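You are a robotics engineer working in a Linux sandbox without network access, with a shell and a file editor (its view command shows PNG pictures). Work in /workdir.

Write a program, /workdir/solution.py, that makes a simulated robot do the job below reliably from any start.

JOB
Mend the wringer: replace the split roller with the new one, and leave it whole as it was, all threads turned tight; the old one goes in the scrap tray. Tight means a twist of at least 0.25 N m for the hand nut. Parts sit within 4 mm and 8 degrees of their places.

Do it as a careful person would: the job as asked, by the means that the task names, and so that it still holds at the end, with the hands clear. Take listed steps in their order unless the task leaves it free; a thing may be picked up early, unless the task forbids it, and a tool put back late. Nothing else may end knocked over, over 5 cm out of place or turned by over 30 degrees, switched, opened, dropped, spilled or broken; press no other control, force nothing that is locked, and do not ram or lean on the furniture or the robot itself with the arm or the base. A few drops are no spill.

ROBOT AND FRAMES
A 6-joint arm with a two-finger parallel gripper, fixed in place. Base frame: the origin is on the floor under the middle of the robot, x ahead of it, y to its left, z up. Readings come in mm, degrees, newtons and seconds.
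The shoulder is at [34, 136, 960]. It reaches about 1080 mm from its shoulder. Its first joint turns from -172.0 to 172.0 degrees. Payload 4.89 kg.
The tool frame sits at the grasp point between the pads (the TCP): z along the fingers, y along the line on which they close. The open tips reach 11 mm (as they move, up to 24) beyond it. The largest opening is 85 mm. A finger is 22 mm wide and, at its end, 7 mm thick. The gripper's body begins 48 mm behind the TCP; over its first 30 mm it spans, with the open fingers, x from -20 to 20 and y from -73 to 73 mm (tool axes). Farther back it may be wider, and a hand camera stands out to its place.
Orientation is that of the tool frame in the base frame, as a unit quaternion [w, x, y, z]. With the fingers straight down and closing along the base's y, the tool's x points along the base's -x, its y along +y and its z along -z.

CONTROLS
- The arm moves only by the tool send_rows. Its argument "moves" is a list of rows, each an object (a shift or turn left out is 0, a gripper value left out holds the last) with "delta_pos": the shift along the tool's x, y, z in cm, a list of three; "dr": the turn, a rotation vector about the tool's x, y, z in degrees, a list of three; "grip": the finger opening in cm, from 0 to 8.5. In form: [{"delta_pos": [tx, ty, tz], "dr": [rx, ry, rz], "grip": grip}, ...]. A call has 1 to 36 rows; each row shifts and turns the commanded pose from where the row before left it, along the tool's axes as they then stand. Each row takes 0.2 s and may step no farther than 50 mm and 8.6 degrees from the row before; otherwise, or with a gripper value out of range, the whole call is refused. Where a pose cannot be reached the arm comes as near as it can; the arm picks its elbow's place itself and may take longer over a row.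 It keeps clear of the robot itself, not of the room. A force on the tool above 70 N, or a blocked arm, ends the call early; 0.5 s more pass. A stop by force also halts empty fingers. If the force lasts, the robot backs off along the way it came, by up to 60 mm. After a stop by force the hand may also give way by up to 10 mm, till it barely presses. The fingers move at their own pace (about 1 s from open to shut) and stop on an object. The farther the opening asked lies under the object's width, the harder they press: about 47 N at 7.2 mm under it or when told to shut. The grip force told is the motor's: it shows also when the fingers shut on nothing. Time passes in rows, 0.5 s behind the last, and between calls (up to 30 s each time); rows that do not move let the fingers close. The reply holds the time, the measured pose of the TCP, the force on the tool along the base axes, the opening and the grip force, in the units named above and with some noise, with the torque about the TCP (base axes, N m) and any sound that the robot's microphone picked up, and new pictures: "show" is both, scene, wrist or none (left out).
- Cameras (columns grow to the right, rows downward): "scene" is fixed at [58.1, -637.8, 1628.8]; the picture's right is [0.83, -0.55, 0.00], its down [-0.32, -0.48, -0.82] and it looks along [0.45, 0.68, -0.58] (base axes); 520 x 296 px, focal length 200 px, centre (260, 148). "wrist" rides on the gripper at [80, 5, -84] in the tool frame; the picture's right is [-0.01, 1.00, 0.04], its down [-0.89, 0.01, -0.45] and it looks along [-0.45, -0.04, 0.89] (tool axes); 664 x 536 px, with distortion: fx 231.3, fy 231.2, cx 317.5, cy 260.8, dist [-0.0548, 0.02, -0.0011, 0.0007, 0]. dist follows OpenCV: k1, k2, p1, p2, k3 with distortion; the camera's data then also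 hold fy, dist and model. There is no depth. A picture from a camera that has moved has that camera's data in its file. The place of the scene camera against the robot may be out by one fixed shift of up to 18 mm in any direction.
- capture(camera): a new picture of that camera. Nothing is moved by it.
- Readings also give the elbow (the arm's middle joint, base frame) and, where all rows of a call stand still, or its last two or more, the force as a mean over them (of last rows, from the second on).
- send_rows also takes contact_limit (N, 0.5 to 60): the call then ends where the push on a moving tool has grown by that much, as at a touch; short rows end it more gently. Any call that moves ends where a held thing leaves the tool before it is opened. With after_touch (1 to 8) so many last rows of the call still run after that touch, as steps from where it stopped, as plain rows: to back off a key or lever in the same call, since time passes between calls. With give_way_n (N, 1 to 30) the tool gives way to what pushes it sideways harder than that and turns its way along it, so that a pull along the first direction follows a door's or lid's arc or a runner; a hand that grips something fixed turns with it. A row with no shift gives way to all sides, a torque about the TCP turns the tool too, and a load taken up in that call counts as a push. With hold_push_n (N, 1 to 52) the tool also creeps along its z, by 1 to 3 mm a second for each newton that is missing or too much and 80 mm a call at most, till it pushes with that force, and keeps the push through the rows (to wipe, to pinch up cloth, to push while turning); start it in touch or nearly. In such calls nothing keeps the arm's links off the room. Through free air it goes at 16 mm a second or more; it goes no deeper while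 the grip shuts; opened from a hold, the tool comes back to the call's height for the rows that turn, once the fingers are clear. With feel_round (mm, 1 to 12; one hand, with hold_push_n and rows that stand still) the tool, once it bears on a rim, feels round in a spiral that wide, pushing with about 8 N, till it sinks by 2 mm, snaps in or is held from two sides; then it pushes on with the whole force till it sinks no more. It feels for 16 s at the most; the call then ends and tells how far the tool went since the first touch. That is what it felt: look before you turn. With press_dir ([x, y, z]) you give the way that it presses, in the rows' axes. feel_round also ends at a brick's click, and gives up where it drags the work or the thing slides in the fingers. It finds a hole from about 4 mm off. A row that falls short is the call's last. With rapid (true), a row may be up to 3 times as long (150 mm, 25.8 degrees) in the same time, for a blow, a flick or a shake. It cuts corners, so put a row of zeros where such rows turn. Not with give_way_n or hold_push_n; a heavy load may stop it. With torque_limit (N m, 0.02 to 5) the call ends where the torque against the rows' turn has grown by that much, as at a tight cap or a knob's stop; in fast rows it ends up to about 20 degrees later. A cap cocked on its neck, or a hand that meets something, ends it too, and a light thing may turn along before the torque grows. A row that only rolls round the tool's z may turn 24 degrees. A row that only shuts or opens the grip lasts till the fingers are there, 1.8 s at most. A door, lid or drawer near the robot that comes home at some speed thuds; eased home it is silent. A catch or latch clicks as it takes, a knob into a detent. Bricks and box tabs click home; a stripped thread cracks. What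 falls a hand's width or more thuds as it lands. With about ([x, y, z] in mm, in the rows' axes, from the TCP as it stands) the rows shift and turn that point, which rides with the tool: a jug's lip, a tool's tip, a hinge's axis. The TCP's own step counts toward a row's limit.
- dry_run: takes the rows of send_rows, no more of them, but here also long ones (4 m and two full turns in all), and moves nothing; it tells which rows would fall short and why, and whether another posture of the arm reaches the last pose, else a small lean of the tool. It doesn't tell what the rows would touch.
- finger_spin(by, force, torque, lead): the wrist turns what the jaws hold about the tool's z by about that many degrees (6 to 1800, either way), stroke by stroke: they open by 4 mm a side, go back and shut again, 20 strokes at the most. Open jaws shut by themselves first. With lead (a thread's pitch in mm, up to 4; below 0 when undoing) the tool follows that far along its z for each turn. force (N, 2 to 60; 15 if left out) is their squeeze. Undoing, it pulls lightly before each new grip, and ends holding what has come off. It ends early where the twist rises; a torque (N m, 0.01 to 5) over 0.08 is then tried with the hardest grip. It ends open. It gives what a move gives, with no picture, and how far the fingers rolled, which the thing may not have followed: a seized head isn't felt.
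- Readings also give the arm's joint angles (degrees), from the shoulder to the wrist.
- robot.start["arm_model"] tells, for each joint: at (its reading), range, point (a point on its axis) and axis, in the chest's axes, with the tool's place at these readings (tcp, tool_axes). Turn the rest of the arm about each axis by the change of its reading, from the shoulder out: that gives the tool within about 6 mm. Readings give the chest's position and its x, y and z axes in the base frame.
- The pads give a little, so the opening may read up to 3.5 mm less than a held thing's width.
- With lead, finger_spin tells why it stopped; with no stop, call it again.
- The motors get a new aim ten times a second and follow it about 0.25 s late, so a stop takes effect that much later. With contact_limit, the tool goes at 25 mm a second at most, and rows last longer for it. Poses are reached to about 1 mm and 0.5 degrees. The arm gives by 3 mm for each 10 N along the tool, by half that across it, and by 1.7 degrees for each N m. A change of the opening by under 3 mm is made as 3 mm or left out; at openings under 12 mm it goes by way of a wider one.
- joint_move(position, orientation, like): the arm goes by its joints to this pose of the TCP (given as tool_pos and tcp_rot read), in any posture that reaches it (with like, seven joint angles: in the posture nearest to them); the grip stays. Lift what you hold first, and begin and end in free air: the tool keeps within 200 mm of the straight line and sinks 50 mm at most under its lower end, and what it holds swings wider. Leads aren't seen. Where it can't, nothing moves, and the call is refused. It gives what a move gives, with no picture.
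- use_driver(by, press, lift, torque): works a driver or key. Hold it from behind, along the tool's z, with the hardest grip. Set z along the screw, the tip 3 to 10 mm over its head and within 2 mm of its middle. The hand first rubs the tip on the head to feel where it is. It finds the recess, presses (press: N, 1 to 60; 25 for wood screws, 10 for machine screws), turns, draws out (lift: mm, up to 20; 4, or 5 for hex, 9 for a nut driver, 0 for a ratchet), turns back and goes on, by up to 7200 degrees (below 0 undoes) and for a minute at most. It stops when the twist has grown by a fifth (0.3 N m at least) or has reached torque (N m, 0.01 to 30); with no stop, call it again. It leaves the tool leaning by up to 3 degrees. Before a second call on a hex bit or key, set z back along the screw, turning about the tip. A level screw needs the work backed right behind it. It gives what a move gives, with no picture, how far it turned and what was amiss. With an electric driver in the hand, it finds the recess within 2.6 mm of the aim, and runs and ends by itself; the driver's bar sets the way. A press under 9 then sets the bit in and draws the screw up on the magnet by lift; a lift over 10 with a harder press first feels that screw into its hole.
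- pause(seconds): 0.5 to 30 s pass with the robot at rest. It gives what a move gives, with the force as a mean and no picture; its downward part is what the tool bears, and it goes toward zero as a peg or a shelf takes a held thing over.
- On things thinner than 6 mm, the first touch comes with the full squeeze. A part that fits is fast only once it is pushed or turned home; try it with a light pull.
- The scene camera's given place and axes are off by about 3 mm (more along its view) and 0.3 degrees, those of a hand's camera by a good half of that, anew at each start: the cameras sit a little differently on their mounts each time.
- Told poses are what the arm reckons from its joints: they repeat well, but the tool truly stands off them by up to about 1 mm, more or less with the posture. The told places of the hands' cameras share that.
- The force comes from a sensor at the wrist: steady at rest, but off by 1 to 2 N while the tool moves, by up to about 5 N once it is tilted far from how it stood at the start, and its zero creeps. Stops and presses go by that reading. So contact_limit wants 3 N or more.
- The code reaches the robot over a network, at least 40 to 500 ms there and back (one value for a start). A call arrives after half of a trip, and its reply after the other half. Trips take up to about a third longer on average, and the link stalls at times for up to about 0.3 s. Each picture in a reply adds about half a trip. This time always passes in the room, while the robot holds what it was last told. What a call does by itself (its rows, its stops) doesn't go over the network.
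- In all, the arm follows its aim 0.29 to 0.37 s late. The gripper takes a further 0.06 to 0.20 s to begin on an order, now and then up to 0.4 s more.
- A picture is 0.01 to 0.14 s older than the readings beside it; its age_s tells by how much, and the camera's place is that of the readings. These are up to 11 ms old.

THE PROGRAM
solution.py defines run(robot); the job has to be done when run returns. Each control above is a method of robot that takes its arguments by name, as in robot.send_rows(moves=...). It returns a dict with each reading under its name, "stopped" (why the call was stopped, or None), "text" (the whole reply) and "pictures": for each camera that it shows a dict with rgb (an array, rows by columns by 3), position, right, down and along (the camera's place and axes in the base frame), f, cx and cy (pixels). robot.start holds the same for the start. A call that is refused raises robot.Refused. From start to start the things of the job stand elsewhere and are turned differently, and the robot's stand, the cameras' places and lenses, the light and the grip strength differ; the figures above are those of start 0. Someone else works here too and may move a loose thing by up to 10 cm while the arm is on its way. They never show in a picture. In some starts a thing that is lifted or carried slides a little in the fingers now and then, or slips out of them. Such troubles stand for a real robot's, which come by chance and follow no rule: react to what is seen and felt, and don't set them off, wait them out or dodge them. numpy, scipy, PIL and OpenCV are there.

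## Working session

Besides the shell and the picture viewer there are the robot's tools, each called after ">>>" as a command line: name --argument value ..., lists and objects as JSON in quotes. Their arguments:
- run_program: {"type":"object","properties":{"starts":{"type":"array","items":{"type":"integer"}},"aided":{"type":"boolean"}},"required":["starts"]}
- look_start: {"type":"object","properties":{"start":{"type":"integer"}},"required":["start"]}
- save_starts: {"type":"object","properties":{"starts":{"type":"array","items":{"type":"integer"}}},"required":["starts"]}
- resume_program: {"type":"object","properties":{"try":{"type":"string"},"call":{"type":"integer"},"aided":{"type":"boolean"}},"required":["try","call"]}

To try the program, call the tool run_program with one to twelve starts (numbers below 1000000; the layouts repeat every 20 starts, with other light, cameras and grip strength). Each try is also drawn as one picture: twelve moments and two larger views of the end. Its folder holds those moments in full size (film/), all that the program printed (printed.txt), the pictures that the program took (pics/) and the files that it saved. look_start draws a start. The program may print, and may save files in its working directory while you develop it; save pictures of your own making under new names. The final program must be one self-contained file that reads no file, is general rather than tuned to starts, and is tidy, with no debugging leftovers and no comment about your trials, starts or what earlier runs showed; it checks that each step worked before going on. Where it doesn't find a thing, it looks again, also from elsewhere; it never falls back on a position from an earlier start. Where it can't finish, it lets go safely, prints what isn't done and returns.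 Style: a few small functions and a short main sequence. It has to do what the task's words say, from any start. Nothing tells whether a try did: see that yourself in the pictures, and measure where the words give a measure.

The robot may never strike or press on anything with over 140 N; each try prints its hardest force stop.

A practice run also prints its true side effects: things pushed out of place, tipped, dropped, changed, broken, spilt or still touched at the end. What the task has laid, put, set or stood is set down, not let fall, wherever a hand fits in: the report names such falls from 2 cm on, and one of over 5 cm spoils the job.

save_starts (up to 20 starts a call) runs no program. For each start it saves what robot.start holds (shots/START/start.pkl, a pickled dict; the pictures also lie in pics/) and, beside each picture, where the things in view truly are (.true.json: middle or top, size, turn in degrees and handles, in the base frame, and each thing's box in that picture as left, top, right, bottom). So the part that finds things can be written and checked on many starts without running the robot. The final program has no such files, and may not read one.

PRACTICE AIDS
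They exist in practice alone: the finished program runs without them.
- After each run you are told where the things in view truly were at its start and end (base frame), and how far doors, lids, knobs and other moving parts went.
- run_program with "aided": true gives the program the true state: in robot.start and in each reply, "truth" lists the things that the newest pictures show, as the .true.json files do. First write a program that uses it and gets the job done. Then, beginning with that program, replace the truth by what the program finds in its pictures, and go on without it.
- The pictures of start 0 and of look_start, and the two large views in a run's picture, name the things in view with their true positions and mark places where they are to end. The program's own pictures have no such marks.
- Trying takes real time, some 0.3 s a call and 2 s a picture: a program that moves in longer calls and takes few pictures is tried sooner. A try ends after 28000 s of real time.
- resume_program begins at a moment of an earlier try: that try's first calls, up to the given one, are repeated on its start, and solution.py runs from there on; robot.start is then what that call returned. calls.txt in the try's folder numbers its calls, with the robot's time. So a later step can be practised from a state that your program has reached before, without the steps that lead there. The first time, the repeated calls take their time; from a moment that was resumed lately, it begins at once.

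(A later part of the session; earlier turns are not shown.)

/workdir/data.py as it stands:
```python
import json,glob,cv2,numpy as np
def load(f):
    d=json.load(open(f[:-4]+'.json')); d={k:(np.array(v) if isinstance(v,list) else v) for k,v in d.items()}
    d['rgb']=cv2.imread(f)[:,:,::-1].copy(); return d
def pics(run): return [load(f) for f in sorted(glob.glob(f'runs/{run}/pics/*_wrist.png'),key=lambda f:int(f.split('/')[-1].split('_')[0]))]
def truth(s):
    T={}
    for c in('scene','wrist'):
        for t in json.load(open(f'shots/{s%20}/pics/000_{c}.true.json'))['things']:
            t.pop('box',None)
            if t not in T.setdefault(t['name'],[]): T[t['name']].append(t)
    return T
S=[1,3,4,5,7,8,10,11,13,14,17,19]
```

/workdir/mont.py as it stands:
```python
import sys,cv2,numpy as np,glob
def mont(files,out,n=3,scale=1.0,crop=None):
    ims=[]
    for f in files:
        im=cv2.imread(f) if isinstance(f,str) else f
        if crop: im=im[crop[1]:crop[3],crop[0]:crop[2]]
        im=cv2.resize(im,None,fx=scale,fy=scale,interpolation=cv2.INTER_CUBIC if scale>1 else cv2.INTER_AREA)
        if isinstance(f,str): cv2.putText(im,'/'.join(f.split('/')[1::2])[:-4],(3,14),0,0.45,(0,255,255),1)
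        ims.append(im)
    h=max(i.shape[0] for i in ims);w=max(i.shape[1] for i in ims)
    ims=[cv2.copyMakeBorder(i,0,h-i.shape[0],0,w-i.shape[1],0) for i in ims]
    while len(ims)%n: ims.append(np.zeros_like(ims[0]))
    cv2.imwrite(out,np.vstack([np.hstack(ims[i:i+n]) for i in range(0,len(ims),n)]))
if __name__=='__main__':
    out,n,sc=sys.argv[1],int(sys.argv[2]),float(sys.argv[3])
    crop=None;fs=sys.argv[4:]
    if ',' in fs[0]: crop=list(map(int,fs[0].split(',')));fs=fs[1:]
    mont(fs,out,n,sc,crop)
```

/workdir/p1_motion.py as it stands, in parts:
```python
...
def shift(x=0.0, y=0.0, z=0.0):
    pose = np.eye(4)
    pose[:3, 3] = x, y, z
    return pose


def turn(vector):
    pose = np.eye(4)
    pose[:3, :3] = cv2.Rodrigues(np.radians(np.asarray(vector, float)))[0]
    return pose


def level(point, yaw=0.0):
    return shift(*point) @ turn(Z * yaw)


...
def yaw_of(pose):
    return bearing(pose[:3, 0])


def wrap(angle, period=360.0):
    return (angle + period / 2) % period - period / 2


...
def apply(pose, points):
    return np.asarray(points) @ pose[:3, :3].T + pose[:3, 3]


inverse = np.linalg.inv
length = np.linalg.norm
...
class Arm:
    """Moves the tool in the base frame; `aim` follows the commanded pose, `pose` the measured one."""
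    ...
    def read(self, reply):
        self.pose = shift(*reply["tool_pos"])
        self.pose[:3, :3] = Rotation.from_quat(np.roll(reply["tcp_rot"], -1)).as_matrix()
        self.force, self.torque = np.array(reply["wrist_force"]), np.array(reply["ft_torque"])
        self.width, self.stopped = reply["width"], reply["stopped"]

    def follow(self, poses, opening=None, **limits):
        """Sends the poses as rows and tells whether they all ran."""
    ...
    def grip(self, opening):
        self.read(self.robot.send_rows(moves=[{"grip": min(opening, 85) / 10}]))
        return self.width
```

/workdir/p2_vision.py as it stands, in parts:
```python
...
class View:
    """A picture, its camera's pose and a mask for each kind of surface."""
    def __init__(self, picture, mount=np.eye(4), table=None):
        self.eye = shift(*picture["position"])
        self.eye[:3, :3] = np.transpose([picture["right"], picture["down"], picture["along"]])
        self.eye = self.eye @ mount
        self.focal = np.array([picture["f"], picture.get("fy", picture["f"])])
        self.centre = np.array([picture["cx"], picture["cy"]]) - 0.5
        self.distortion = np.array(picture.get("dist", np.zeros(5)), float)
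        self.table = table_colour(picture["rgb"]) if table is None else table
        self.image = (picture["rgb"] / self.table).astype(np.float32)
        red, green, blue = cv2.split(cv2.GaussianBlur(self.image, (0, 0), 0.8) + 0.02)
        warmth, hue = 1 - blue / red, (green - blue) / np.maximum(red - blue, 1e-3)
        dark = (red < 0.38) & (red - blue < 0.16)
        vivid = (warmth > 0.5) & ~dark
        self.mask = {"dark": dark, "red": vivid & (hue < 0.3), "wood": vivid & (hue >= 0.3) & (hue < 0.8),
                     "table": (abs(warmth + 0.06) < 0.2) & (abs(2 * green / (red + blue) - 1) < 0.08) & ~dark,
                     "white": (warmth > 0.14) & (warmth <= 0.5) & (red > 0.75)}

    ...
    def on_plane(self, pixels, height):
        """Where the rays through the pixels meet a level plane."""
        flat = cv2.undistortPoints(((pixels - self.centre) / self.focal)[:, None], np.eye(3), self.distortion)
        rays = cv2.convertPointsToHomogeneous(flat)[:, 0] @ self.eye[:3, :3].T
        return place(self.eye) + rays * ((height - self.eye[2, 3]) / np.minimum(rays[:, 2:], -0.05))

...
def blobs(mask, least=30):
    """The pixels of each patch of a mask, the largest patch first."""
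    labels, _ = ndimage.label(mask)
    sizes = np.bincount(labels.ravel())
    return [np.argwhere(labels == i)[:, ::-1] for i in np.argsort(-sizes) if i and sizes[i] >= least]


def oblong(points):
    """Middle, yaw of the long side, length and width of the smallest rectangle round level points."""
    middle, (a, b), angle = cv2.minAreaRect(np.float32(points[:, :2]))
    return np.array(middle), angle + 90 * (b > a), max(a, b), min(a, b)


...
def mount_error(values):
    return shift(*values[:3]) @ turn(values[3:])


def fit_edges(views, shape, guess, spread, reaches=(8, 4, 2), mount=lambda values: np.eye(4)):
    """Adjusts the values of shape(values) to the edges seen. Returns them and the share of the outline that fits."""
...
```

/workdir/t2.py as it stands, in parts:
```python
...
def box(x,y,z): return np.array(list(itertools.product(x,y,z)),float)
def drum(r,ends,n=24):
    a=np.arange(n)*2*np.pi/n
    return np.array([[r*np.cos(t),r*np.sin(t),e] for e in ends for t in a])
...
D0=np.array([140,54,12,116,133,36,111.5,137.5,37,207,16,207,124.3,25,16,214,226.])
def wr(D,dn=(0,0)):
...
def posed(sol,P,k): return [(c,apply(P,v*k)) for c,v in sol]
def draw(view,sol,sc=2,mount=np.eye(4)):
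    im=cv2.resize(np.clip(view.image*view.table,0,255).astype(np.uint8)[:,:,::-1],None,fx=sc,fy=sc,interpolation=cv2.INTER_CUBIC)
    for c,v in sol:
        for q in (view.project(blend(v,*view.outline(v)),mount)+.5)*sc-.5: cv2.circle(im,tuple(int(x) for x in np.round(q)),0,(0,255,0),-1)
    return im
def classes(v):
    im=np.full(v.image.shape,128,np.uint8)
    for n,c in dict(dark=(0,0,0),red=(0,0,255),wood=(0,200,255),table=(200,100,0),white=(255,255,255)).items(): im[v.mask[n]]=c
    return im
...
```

View /workdir/v/a.png

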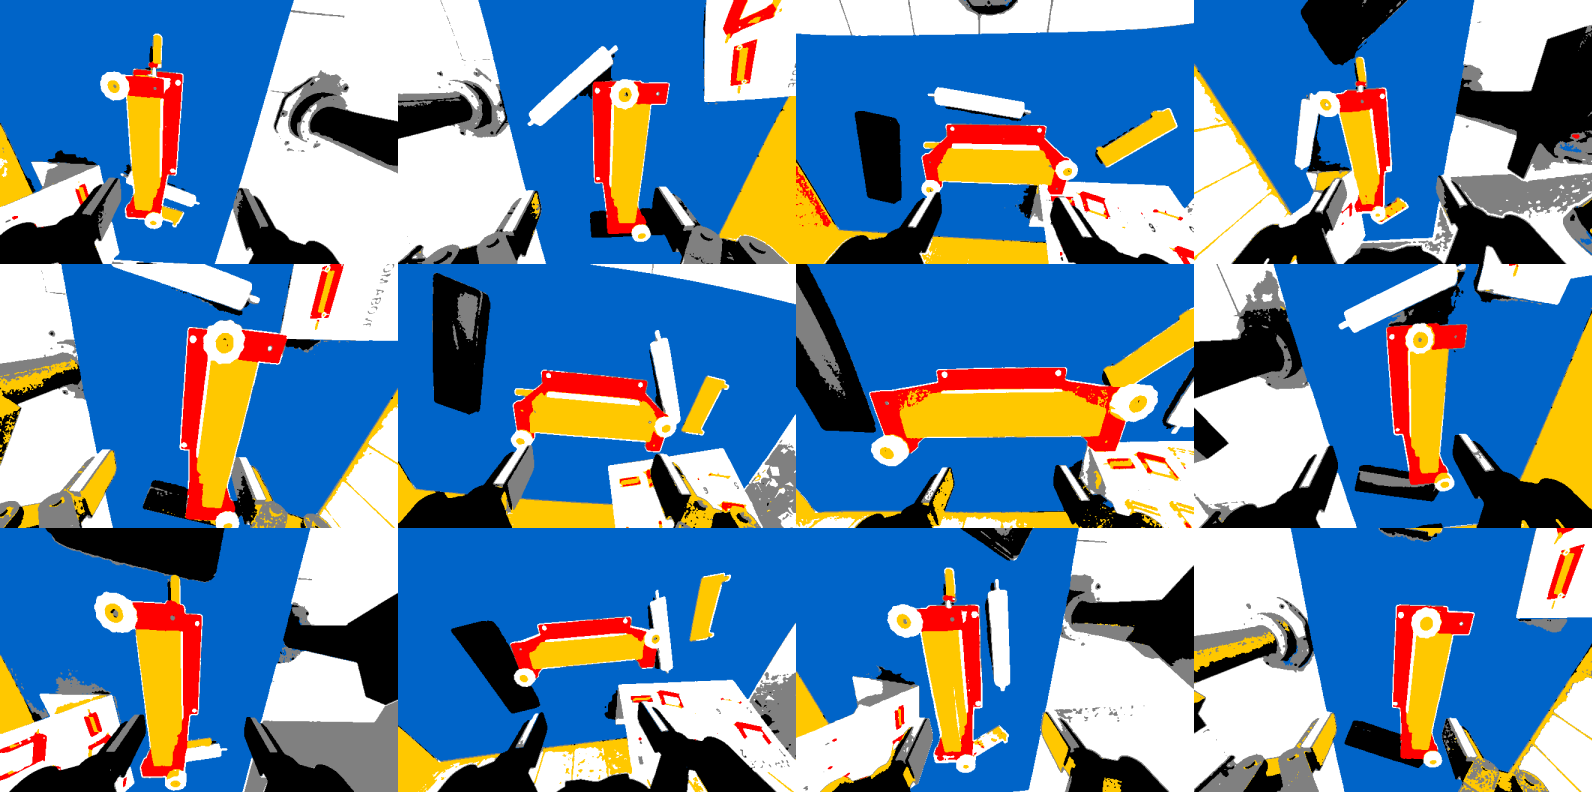

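View /workdir/v/b.png

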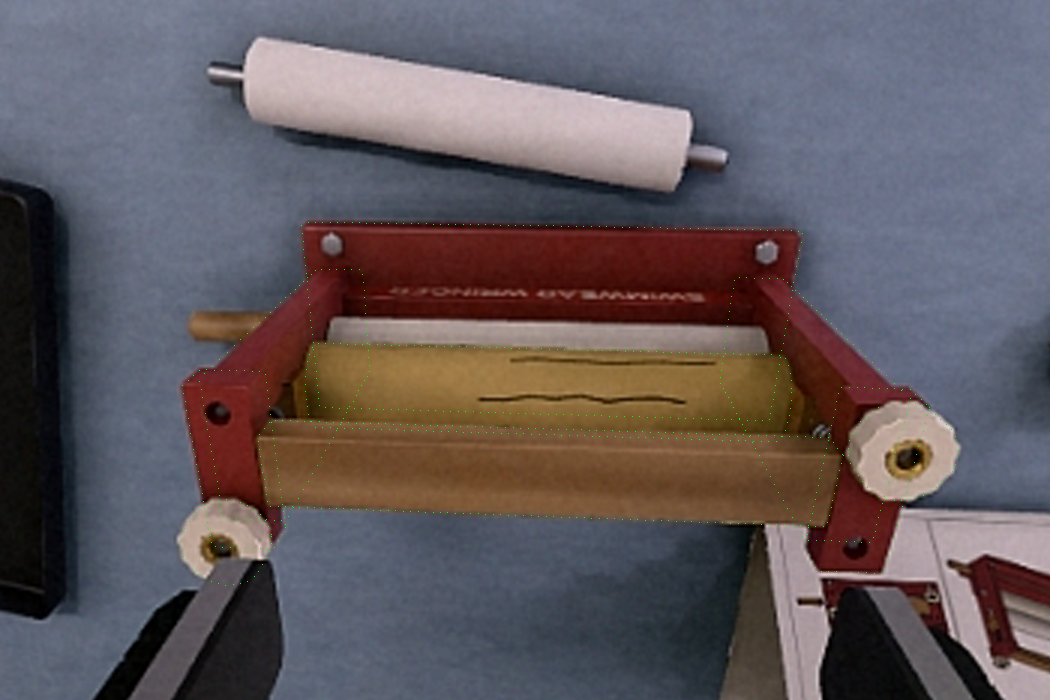

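```bash
cd /workdir
python3 - <<'E'
s=open('/workdir/p2_vision.py').read()
s=s.replace('picture["cy"]]) - 0.5','picture["cy"]])')
s=s.replace("dark = (red < 0.38) & (red - blue < 0.16)","dark = (red < np.where(warmth > 0.14, 0.6, 0.2)) & (red - blue < 0.2)")
s=s.replace("vivid = (warmth > 0.5) & ~dark","vivid = (warmth > 0.5) & ~dark")
open('/workdir/p2_vision.py','w').write(s)
E
cat > t3.py <<'E'
from t2 import *
def tip(w): return np.sqrt(57**2-(w/2-6)**2)-33
def hand(w):
    t=tip(w);h=w/2
    finger=np.r_[box((-12,12),(h-.5,h+9),(t+.5,)),box((-14,14),(h-.5,h+27),(t-45,))]
    links=np.r_[box((-20,20),(h+2,h+32),(t-38,)),box((-20,20),(5,h/2+52),(-85,))]
    body=np.r_[box((-20,20),(-25,25),(-48,)),drum(40,(-62,-72))]
    return [('dark',c) for c in(finger,links,finger*[1,-1,1],links*[1,-1,1],body)]
if __name__=='__main__':
  out=[];ims=[];o2=[];o3=[]
  for s in S:
    T=truth(s);b=T['top bar'][0];k=(b['size'][0]+T['split roller'][0]['size'][0])/554
    P=pics(f'009_start{s}');V=[View(p) for p in P[2:6]]
    D0[:3]=144.4,59.5,10
    g=np.r_[np.array(b['centre'])-Z*198*k,b['yaw'],0,0,np.zeros(6),D0]
    sp=np.r_[1,1,.3,1,1,1,2,2,3,.2,.2,.2,np.ones(len(D0))*5]
    sh=lambda x:posed([q for i,q in enumerate(wr(x[12:],x[4:6])) if i not in(1,2,3)],level(x[:3],x[3]),k)
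    x,q=fit_edges(V,sh,g,sp,(8,4,2),lambda x:mount_error(x[6:12]))
    M=mount_error(x[6:12]);out.append(x[12:]);zt=x[2]
    print(s,(x-g)[:12],'%.2f'%q,end=' ')
    t=T['new roller'][0];V=[View(p,M) for p in (P[2],P[6],P[5])]
    sh=lambda x:posed([('white',apply(turn(Y*90),drum(x[4],(-x[5],x[5]),36)))],level(x[:3],x[3]),k)
    g=np.r_[t['centre'],t['yaw'],21,113];x,q=fit_edges(V,sh,g,np.r_[3,3,.3,2,3,3]);print(x-g,'%.2f'%q);o2.append(x[4:])
    t=T['wring scrap'][0];V=[View(p,M) for p in (P[2],P[7],P[3])]
    v=V[1]; m=cv2.morphologyEx(np.uint8(v.mask['dark']),cv2.MORPH_OPEN,np.ones((5,5)))
    c=min((oblong(v.on_plane(b,zt+28*k)) for b in blobs(m,500)),key=lambda o:length(o[0]-t['top'][:2])); o3.append(np.r_[c[0]-t['top'][:2],wrap(c[1]-t['yaw']-90,180),c[2]/k,c[3]/k])
  print(dict(zip(names,zip(np.round(np.median(out,0),1).tolist(),np.round(np.std(out,0),1).tolist()))),np.median(o2,0)); print(np.array(o3).T)
  d=pics('006_start0')[0]; T0=shift(393.3,199.9,1183.8)@turn(Y*180); cam=inverse(T0)@View(d).eye
  blk=[('wood',box((-9,9),(-11,11),(0,36))),('wood',box((-13.5,-9.3),(-18,18),(16,36))),('wood',box((13.5,9.3),(-18,18),(16,36))),('white',drum(9,(36,68)))]
  for f,w in(('117',42),('119',42),('122',85),('109',27.3)):
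    v=View(load(f'runs/006_start0/pics/{f}_wrist.png'));tool=v.eye@inverse(cam)
    ims.append(draw(v,posed(hand(w),tool,1)+posed(blk,level([655.8,52.8,776.6],-80.3),1),2)[300:,200:1100])
  mont(ims,'v/a.png',2,1)
E
time python3 t3.py
```

```text
1 [ 0.81  0.18  0.01  0.48  0.51 -0.61  1.94  0.38 -1.82 -0.1   0.29  0.05] 0.42 [-0.54  0.57 -0.2   0.03 -0.08  1.68] 0.42
3 [-0.21  0.58  0.02 -0.   -0.29  0.29  1.89 -2.14  1.59 -0.03  0.28 -0.1 ] 0.43 [-1.16  1.04  0.02 -0.31 -0.11  0.96] 0.93
4 [ 0.18  0.32  0.03  0.26 -0.46  0.49  2.1   0.37  2.84 -0.04  0.22  0.08] 0.43 [-0.06 -0.47 -0.05 -0.34 -0.21  1.52] 0.85
5 [-0.08 -0.19  0.01  0.34  0.04 -0.09  1.56  1.13  2.82  0.13  0.33  0.15] 0.48 [-0.33 -0.14 -0.02 -0.17  0.2   1.28] 0.97
7 [ 0.04 -0.06  0.03 -0.25 -0.81  0.78  1.8  -0.59  2.99 -0.03  0.28 -0.13] 0.38 [ 0.19  0.59  0.09  0.49 -0.04  1.23] 0.80
8 [ 0.52  0.14 -0.06 -0.27 -0.78  0.7   1.69  0.69  0.37  0.03  0.02  0.02] 0.52 [ 1.49  0.43  0.2  -0.27 -0.01  1.32] 0.66
10 [ 0.01 -0.12  0.   -0.58 -0.29  0.29  2.2   1.08  1.17  0.15  0.2  -0.11] 0.42 [ 0.49  0.73  0.89 -0.35  0.08  1.75] 0.25
11 [-0.2   0.91 -0.01 -0.28  0.04 -0.17  0.51  1.1   0.33  0.06  0.25 -0.12] 0.52 [-0.12  0.67 -0.15 -0.44 -0.08  1.19] 0.88
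13 [-0.5  -0.43  0.01 -0.32 -0.07  0.03  1.28  0.44  1.72 -0.04  0.23 -0.  ] 0.47 [-1.38 -1.21  0.69 -0.18 -0.26  0.74] 0.66
14 [-0.33 -0.55  0.03  0.47  0.89 -0.9   0.54 -1.15  2.09  0.14  0.18 -0.05] 0.51 [-1.32  0.07 -0.13  0.16 -0.08  0.97] 0.94
17 [-0.47 -0.07  0.03 -0.31 -0.41  0.43  1.06 -0.51  2.63  0.02  0.23 -0.1 ] 0.49 [-0.98  0.79 -0.13  0.41  0.26  1.68] 0.97
19 [ 0.16  0.5   0.    0.25 -0.17  0.02  1.34 -0.18 -0.04  0.07  0.4   0.01] 0.47 [-0.41  1.32  0.43 -0.07  0.03  2.25] 0.33
{'bu': (144.8, 0.4), 'bv': (59.5, 0.3), 'bz': (9.2, 1.1), 'ci': (116.0, 0.0), 'co': (133.0, 0.0), 'cv': (36.0, 0.0), 'ei': (111.4, 0.4), 'eo': (137.3, 0.3), 'ev': (36.4, 0.3), 'ez': (205.6, 0.7), 'wv': (15.7, 0.2), 'wz': (205.0, 0.8), 'nu': (124.5, 0.3), 'nv': (25.1, 0.1), 'nr': (16.5, 0.1), 'nb': (213.6, 0.7), 'nt': (225.6, 0.8)} [ 20.94 114.3 ]
[[ -0.47   0.16   9.64  -1.11  22.08  21.47  -0.16   9.7   13.81  36.68   0.11  18.02]
 [  0.49   0.44 -14.61  -0.85 -71.59 -49.97   0.53  -3.69 -16.98 -30.35   0.16 -41.37]
 [ -0.22   0.56   0.04   0.47  -0.53   0.56   0.11   0.69  -0.18  -0.38  -0.31  -0.6 ]
 [314.72 316.12 283.81 316.83 175.74 206.47 317.26 291.96 275.87 210.8  314.36 219.5 ]
 [106.98 109.71 109.77 108.88 109.19 109.69 109.2  108.64 110.58 107.66 108.96 107.69]]
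real	0m15.827s
user	0m28.301s
sys	0m0.137s
```

View /workdir/v/a.png

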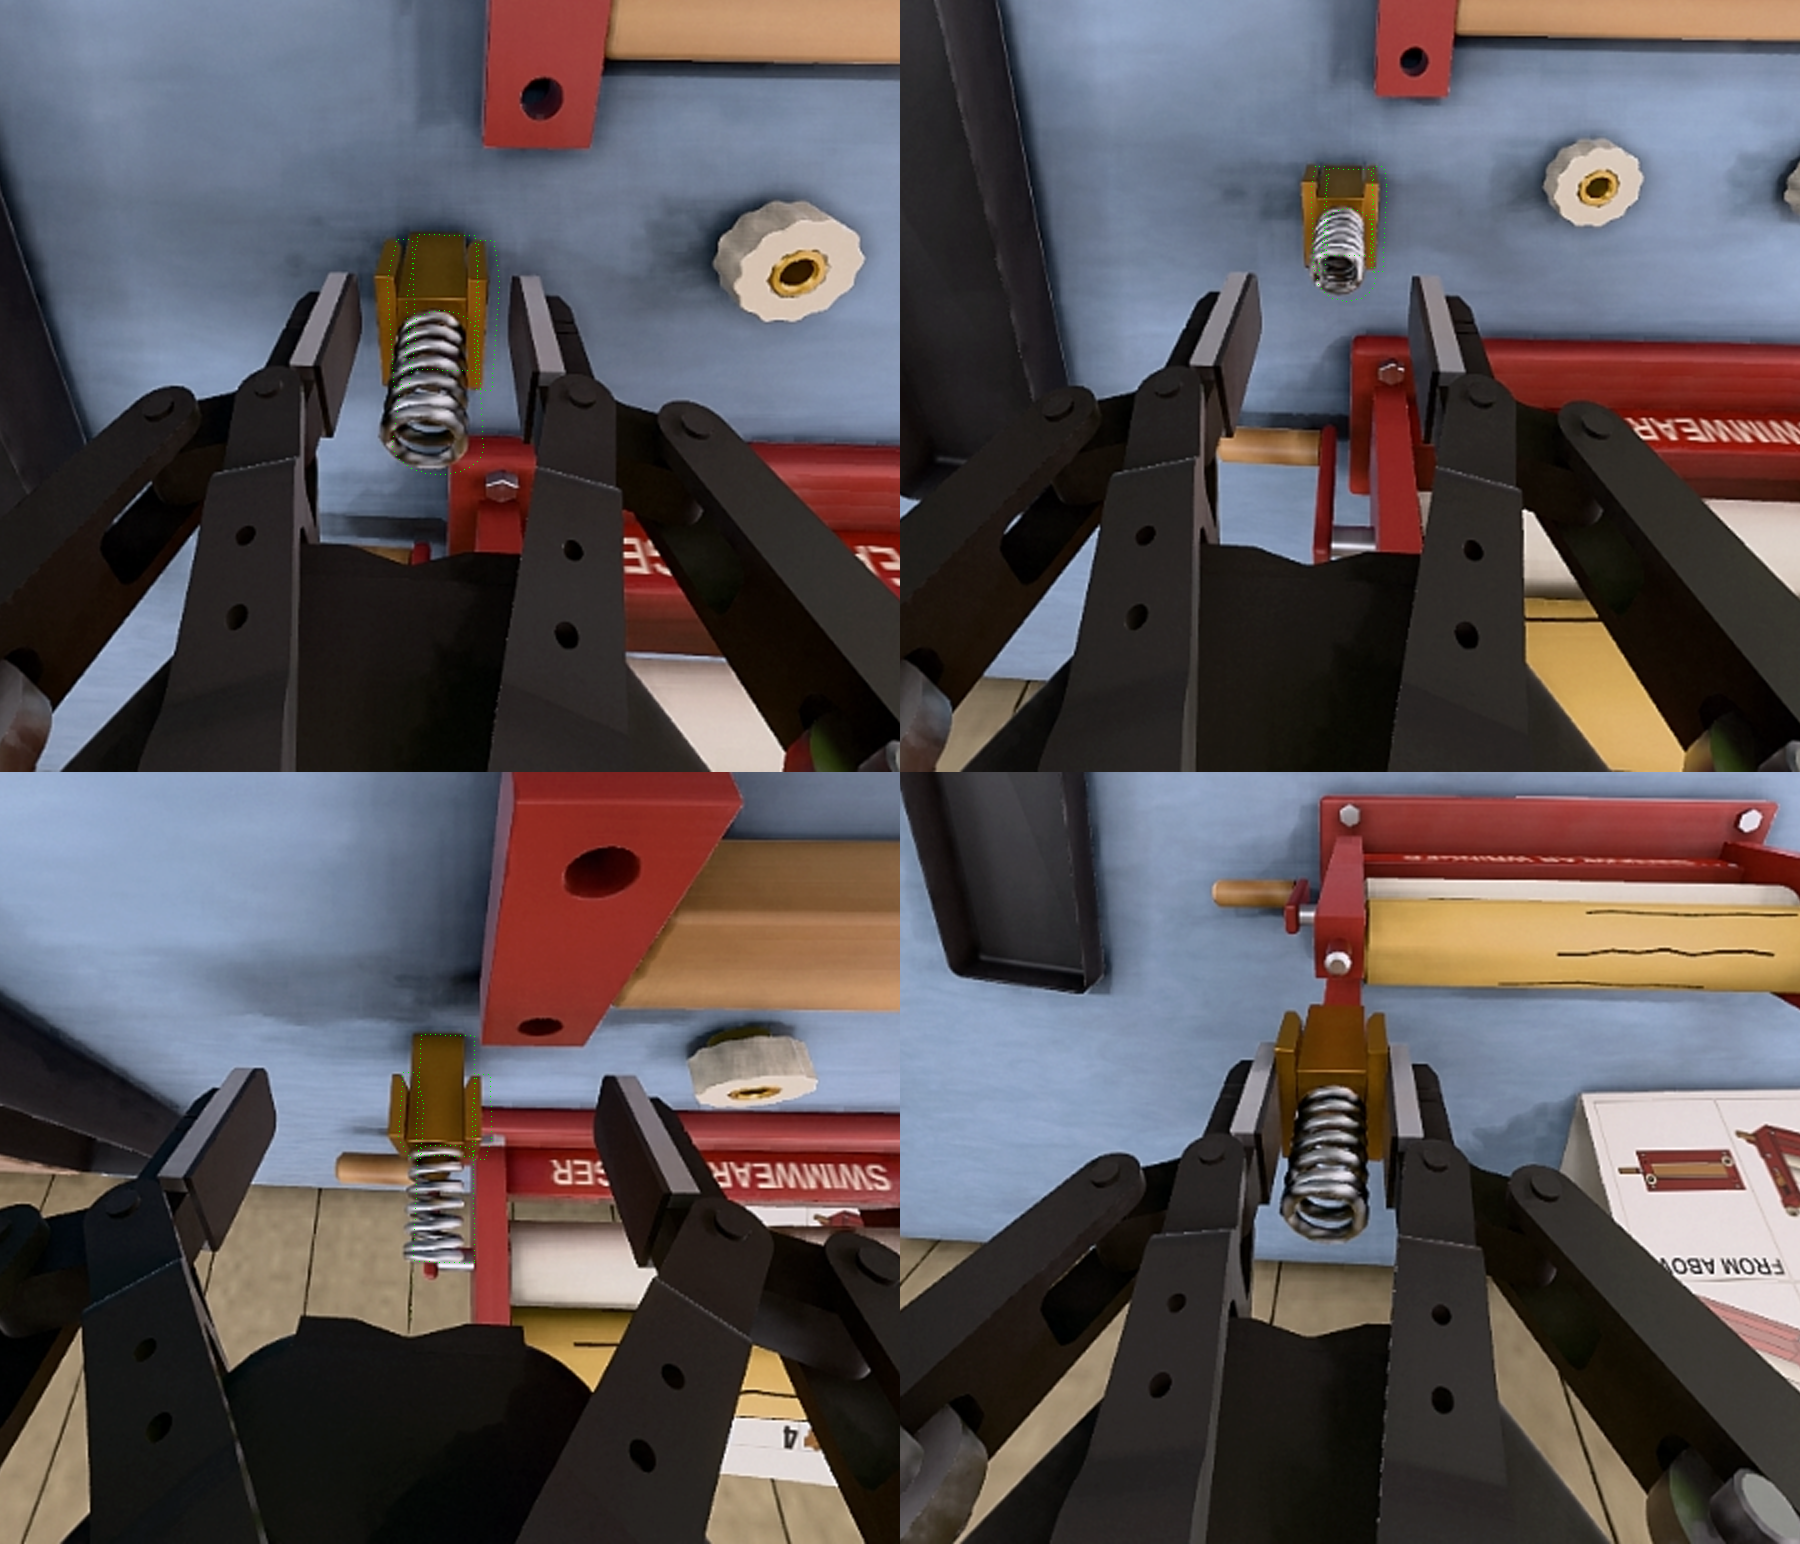

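```bash
cd /workdir && sed -i 's/picture\["cy"\]\])$/picture["cy"]]) - 0.5/' p2_vision.py && tail -5 runs/008_start0/calls.txt
cat > e1.py <<'E'
def run(robot):
    arm=Arm(robot)
    for i in range(24):
        arm.follow([arm.aim@turn(Z*(40 if i==0 else 4)*j/4) for j in range(1,5)])
        r=robot.pause(seconds=0.5); arm.read(r)
        print('%.0f'%yaw_of(arm.pose),arm.torque[2],arm.width,r.get('sound',''),end='; ')
        if i%6==5: print([(t['centre'],t['yaw']) for t in robot.capture(camera='wrist')['truth'] if t['name']=='hand nut'][-1])
E
cat p1_motion.py e1.py > solution.py
```

```text
255 711.4 s send_rows
256 713.0 s send_rows
257 714.0 s send_rows
258 716.4 s send_rows
259 716.5 s capture
```

>>> resume_program --try "008_start0" --call 256 --aided true

```text
start 0: the program ran to its end; ended at 782 s after 52 calls; force stops 0; side effects: wring nut1 is still touched; picture: runs/010_start0/film.png
truly, at the start (base frame, mm): new roller middle [656.0, 513.0, 806.0], turned 0.0 degrees; bearing block middle [748.0, 346.0, 920.0], turned -80.0 degrees; bearing block middle [789.0, 101.0, 920.0], turned -80.0 degrees; pressure spring middle [789.0, 101.0, 949.0], turned -80.0 degrees; top bar middle [768.0, 223.0, 975.0], turned -80.0 degrees; hand nut middle [723.0, 342.0, 995.0], turned 120.0 degrees; hand nut middle [814.0, 105.0, 993.0], turned -80.0 degrees; split roller middle [768.0, 223.0, 891.0], turned -80.0 degrees; wring scrap top [740.0, -140.0, 781.0], turned -88.0 degrees
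truly, at the end (base frame, mm): new roller middle [768.0, 225.0, 891.0], turned 100.0 degrees; bearing block middle [748.0, 347.0, 920.0], turned -80.0 degrees; pressure spring middle [748.0, 347.0, 949.0], turned -80.0 degrees; top bar middle [768.0, 224.0, 975.0], turned -80.0 degrees; hand nut middle [612.0, 248.0, 786.0], turned -64.0 degrees; hand nut middle [814.0, 105.0, 993.0], turned -44.0 degrees; split roller middle [742.0, -138.0, 802.0], turned -178.0 degrees; wring scrap top [740.0, -140.0, 781.0], turned -88.0 degrees; wringer crank middle [770.0, 211.0, 846.0], turned to 0.0 degrees (shut 0.0, open 360.0); scrap tray middle [740.0, -140.0, 792.0], turned -88.0 degrees
truly, parts that move: wringer crank turns from 0 (shut) to 360 (open) degrees: 0 at the start, 0 to 0 on the way, 0 at the end
-72 -0.02 32.8 ; -76 0.01 32.8 ; -80 0.01 32.8 ; -84 0.01 32.8 ; -89 0.02 32.8 ; -92 0.02 32.8 ; ([814.0, 105.0, 993.0], 0.0)
-96 0.01 32.8 ; -100 0.05 32.8 ; -104 0.03 32.8 ; -108 0.08 32.8 ; -112 0.01 32.8 ; -116 0.14 32.8 ; ([814.0, 105.0, 993.0], -21.0)
-120 0.11 32.5 ; -124 -0.01 31.9 ; -128 0.29 31.6 ; -132 0.28 31.6 ; -136 0.41 31.9 ; -140 0.26 31.9 ; ([814.0, 105.0, 993.0], -33.0)
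-144 0.29 31.9 ; -147 0.42 32.5 ; -152 0.3 32.5 ; -156 0.37 32.8 ; -160 0.25 32.8 ; -164 0.4 32.8 ; ([814.0, 105.0, 993.0], -44.0)
```

```bash
cd /workdir && cat > e1.py <<'E'
def run(robot):
    arm=Arm(robot)
    nut=lambda:[t['yaw'] for t in robot.capture(camera='wrist')['truth'] if t['name']=='hand nut'][-1]
    def roll(a,st,**kw):
        n=int(abs(a)/st); ok=arm.follow([arm.aim@turn(Z*a*j/n) for j in range(1,n+1)],**kw)
        print(a,st,kw.get('torque_limit',''),ok,'tool %.0f'%yaw_of(arm.pose),arm.torque[2],arm.width,nut(),end=' | ')
    for i in range(5): roll(30,3)
    arm.grip(46); arm.follow([arm.aim@turn(-Z*20*j) for j in range(1,15)]); arm.grip(0); print()
    for lim in (.4,.55,.7,.9,1.2): roll(40,2,torque_limit=lim)
    roll(60,10)
    r=robot.pause(seconds=2); print(r['text'])
E
cat p1_motion.py e1.py > solution.py
```

```text
(no output)
```

>>> resume_program --try "010_start0" --call 307 --aided true

```text
start 0: the program ran to its end; ended at 821 s after 26 calls; force stops 0; side effects: wring nut1 is still touched; picture: runs/011_start0/film.png
truly, at the start (base frame, mm): new roller middle [656.0, 513.0, 806.0], turned 0.0 degrees; bearing block middle [748.0, 346.0, 920.0], turned -80.0 degrees; bearing block middle [789.0, 101.0, 920.0], turned -80.0 degrees; pressure spring middle [789.0, 101.0, 949.0], turned -80.0 degrees; top bar middle [768.0, 223.0, 975.0], turned -80.0 degrees; hand nut middle [723.0, 342.0, 995.0], turned 120.0 degrees; hand nut middle [814.0, 105.0, 993.0], turned -80.0 degrees; split roller middle [768.0, 223.0, 891.0], turned -80.0 degrees; wring scrap top [740.0, -140.0, 781.0], turned -88.0 degrees
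truly, at the end (base frame, mm): new roller middle [768.0, 225.0, 891.0], turned 100.0 degrees; bearing block middle [748.0, 347.0, 920.0], turned -80.0 degrees; bearing block middle [789.0, 100.0, 920.0], turned -80.0 degrees; pressure spring middle [789.0, 100.0, 949.0], turned -80.0 degrees; top bar middle [768.0, 224.0, 975.0], turned -80.0 degrees; hand nut middle [612.0, 248.0, 786.0], turned -64.0 degrees; hand nut middle [814.0, 105.0, 993.0], turned -54.0 degrees; split roller middle [742.0, -138.0, 802.0], turned -178.0 degrees; wring scrap top [740.0, -140.0, 781.0], turned -88.0 degrees; wringer crank middle [770.0, 211.0, 846.0], turned to 0.0 degrees (shut 0.0, open 360.0); scrap tray middle [740.0, -140.0, 792.0], turned -88.0 degrees
truly, parts that move: wringer crank turns from 0 (shut) to 360 (open) degrees: 0 at the start, 0 to 0 on the way, 0 at the end
30 3  True tool 167 0.69 32.8 -45.0 | 30 3  True tool 137 0.73 32.8 -46.0 | 30 3  True tool 107 0.72 32.8 -47.0 | 30 3  True tool 77 0.79 32.8 -48.0 | 30 3  True tool 47 0.82 32.8 -49.0 | 
40 2 0.4 False tool -36 -0.33 31.9 -50.0 | 40 2 0.55 False tool -37 -0.43 31.9 -49.0 | 40 2 0.7 False tool -37 -0.37 31.9 -49.0 | 40 2 0.9 False tool -39 -0.29 32.5 -50.0 | 40 2 1.2 True tool -76 0.73 32.8 -52.0 | 60 10  True tool -136 0.86 32.5 -53.0 | time_s: 820.9
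tool_pos: [813.6, 104.2, 1021.6]
tcp_rot: [-0.002, -0.365, 0.931, -0.001]
wrist_force: [-0.8, -0.3, -0.8]
mean force: [-0.09, -0.66, -0.05]
ft_torque: [-0.42, -0.33, 0.34]
width: 32.8
grasp_force: 46.9
joint angles: [-2.2, 37.6, 0.0, 57.3, 94.6, 90.1, -45.1]
elbow: [319.1, -2.9, 1297.1]
chest position: [-0.0, -0.1, 960.0]
chest axes: [[1.0, 0.0, 0.0], [0.0, 1.0, 0.0], [0.0, 0.0, 1.0]]
```

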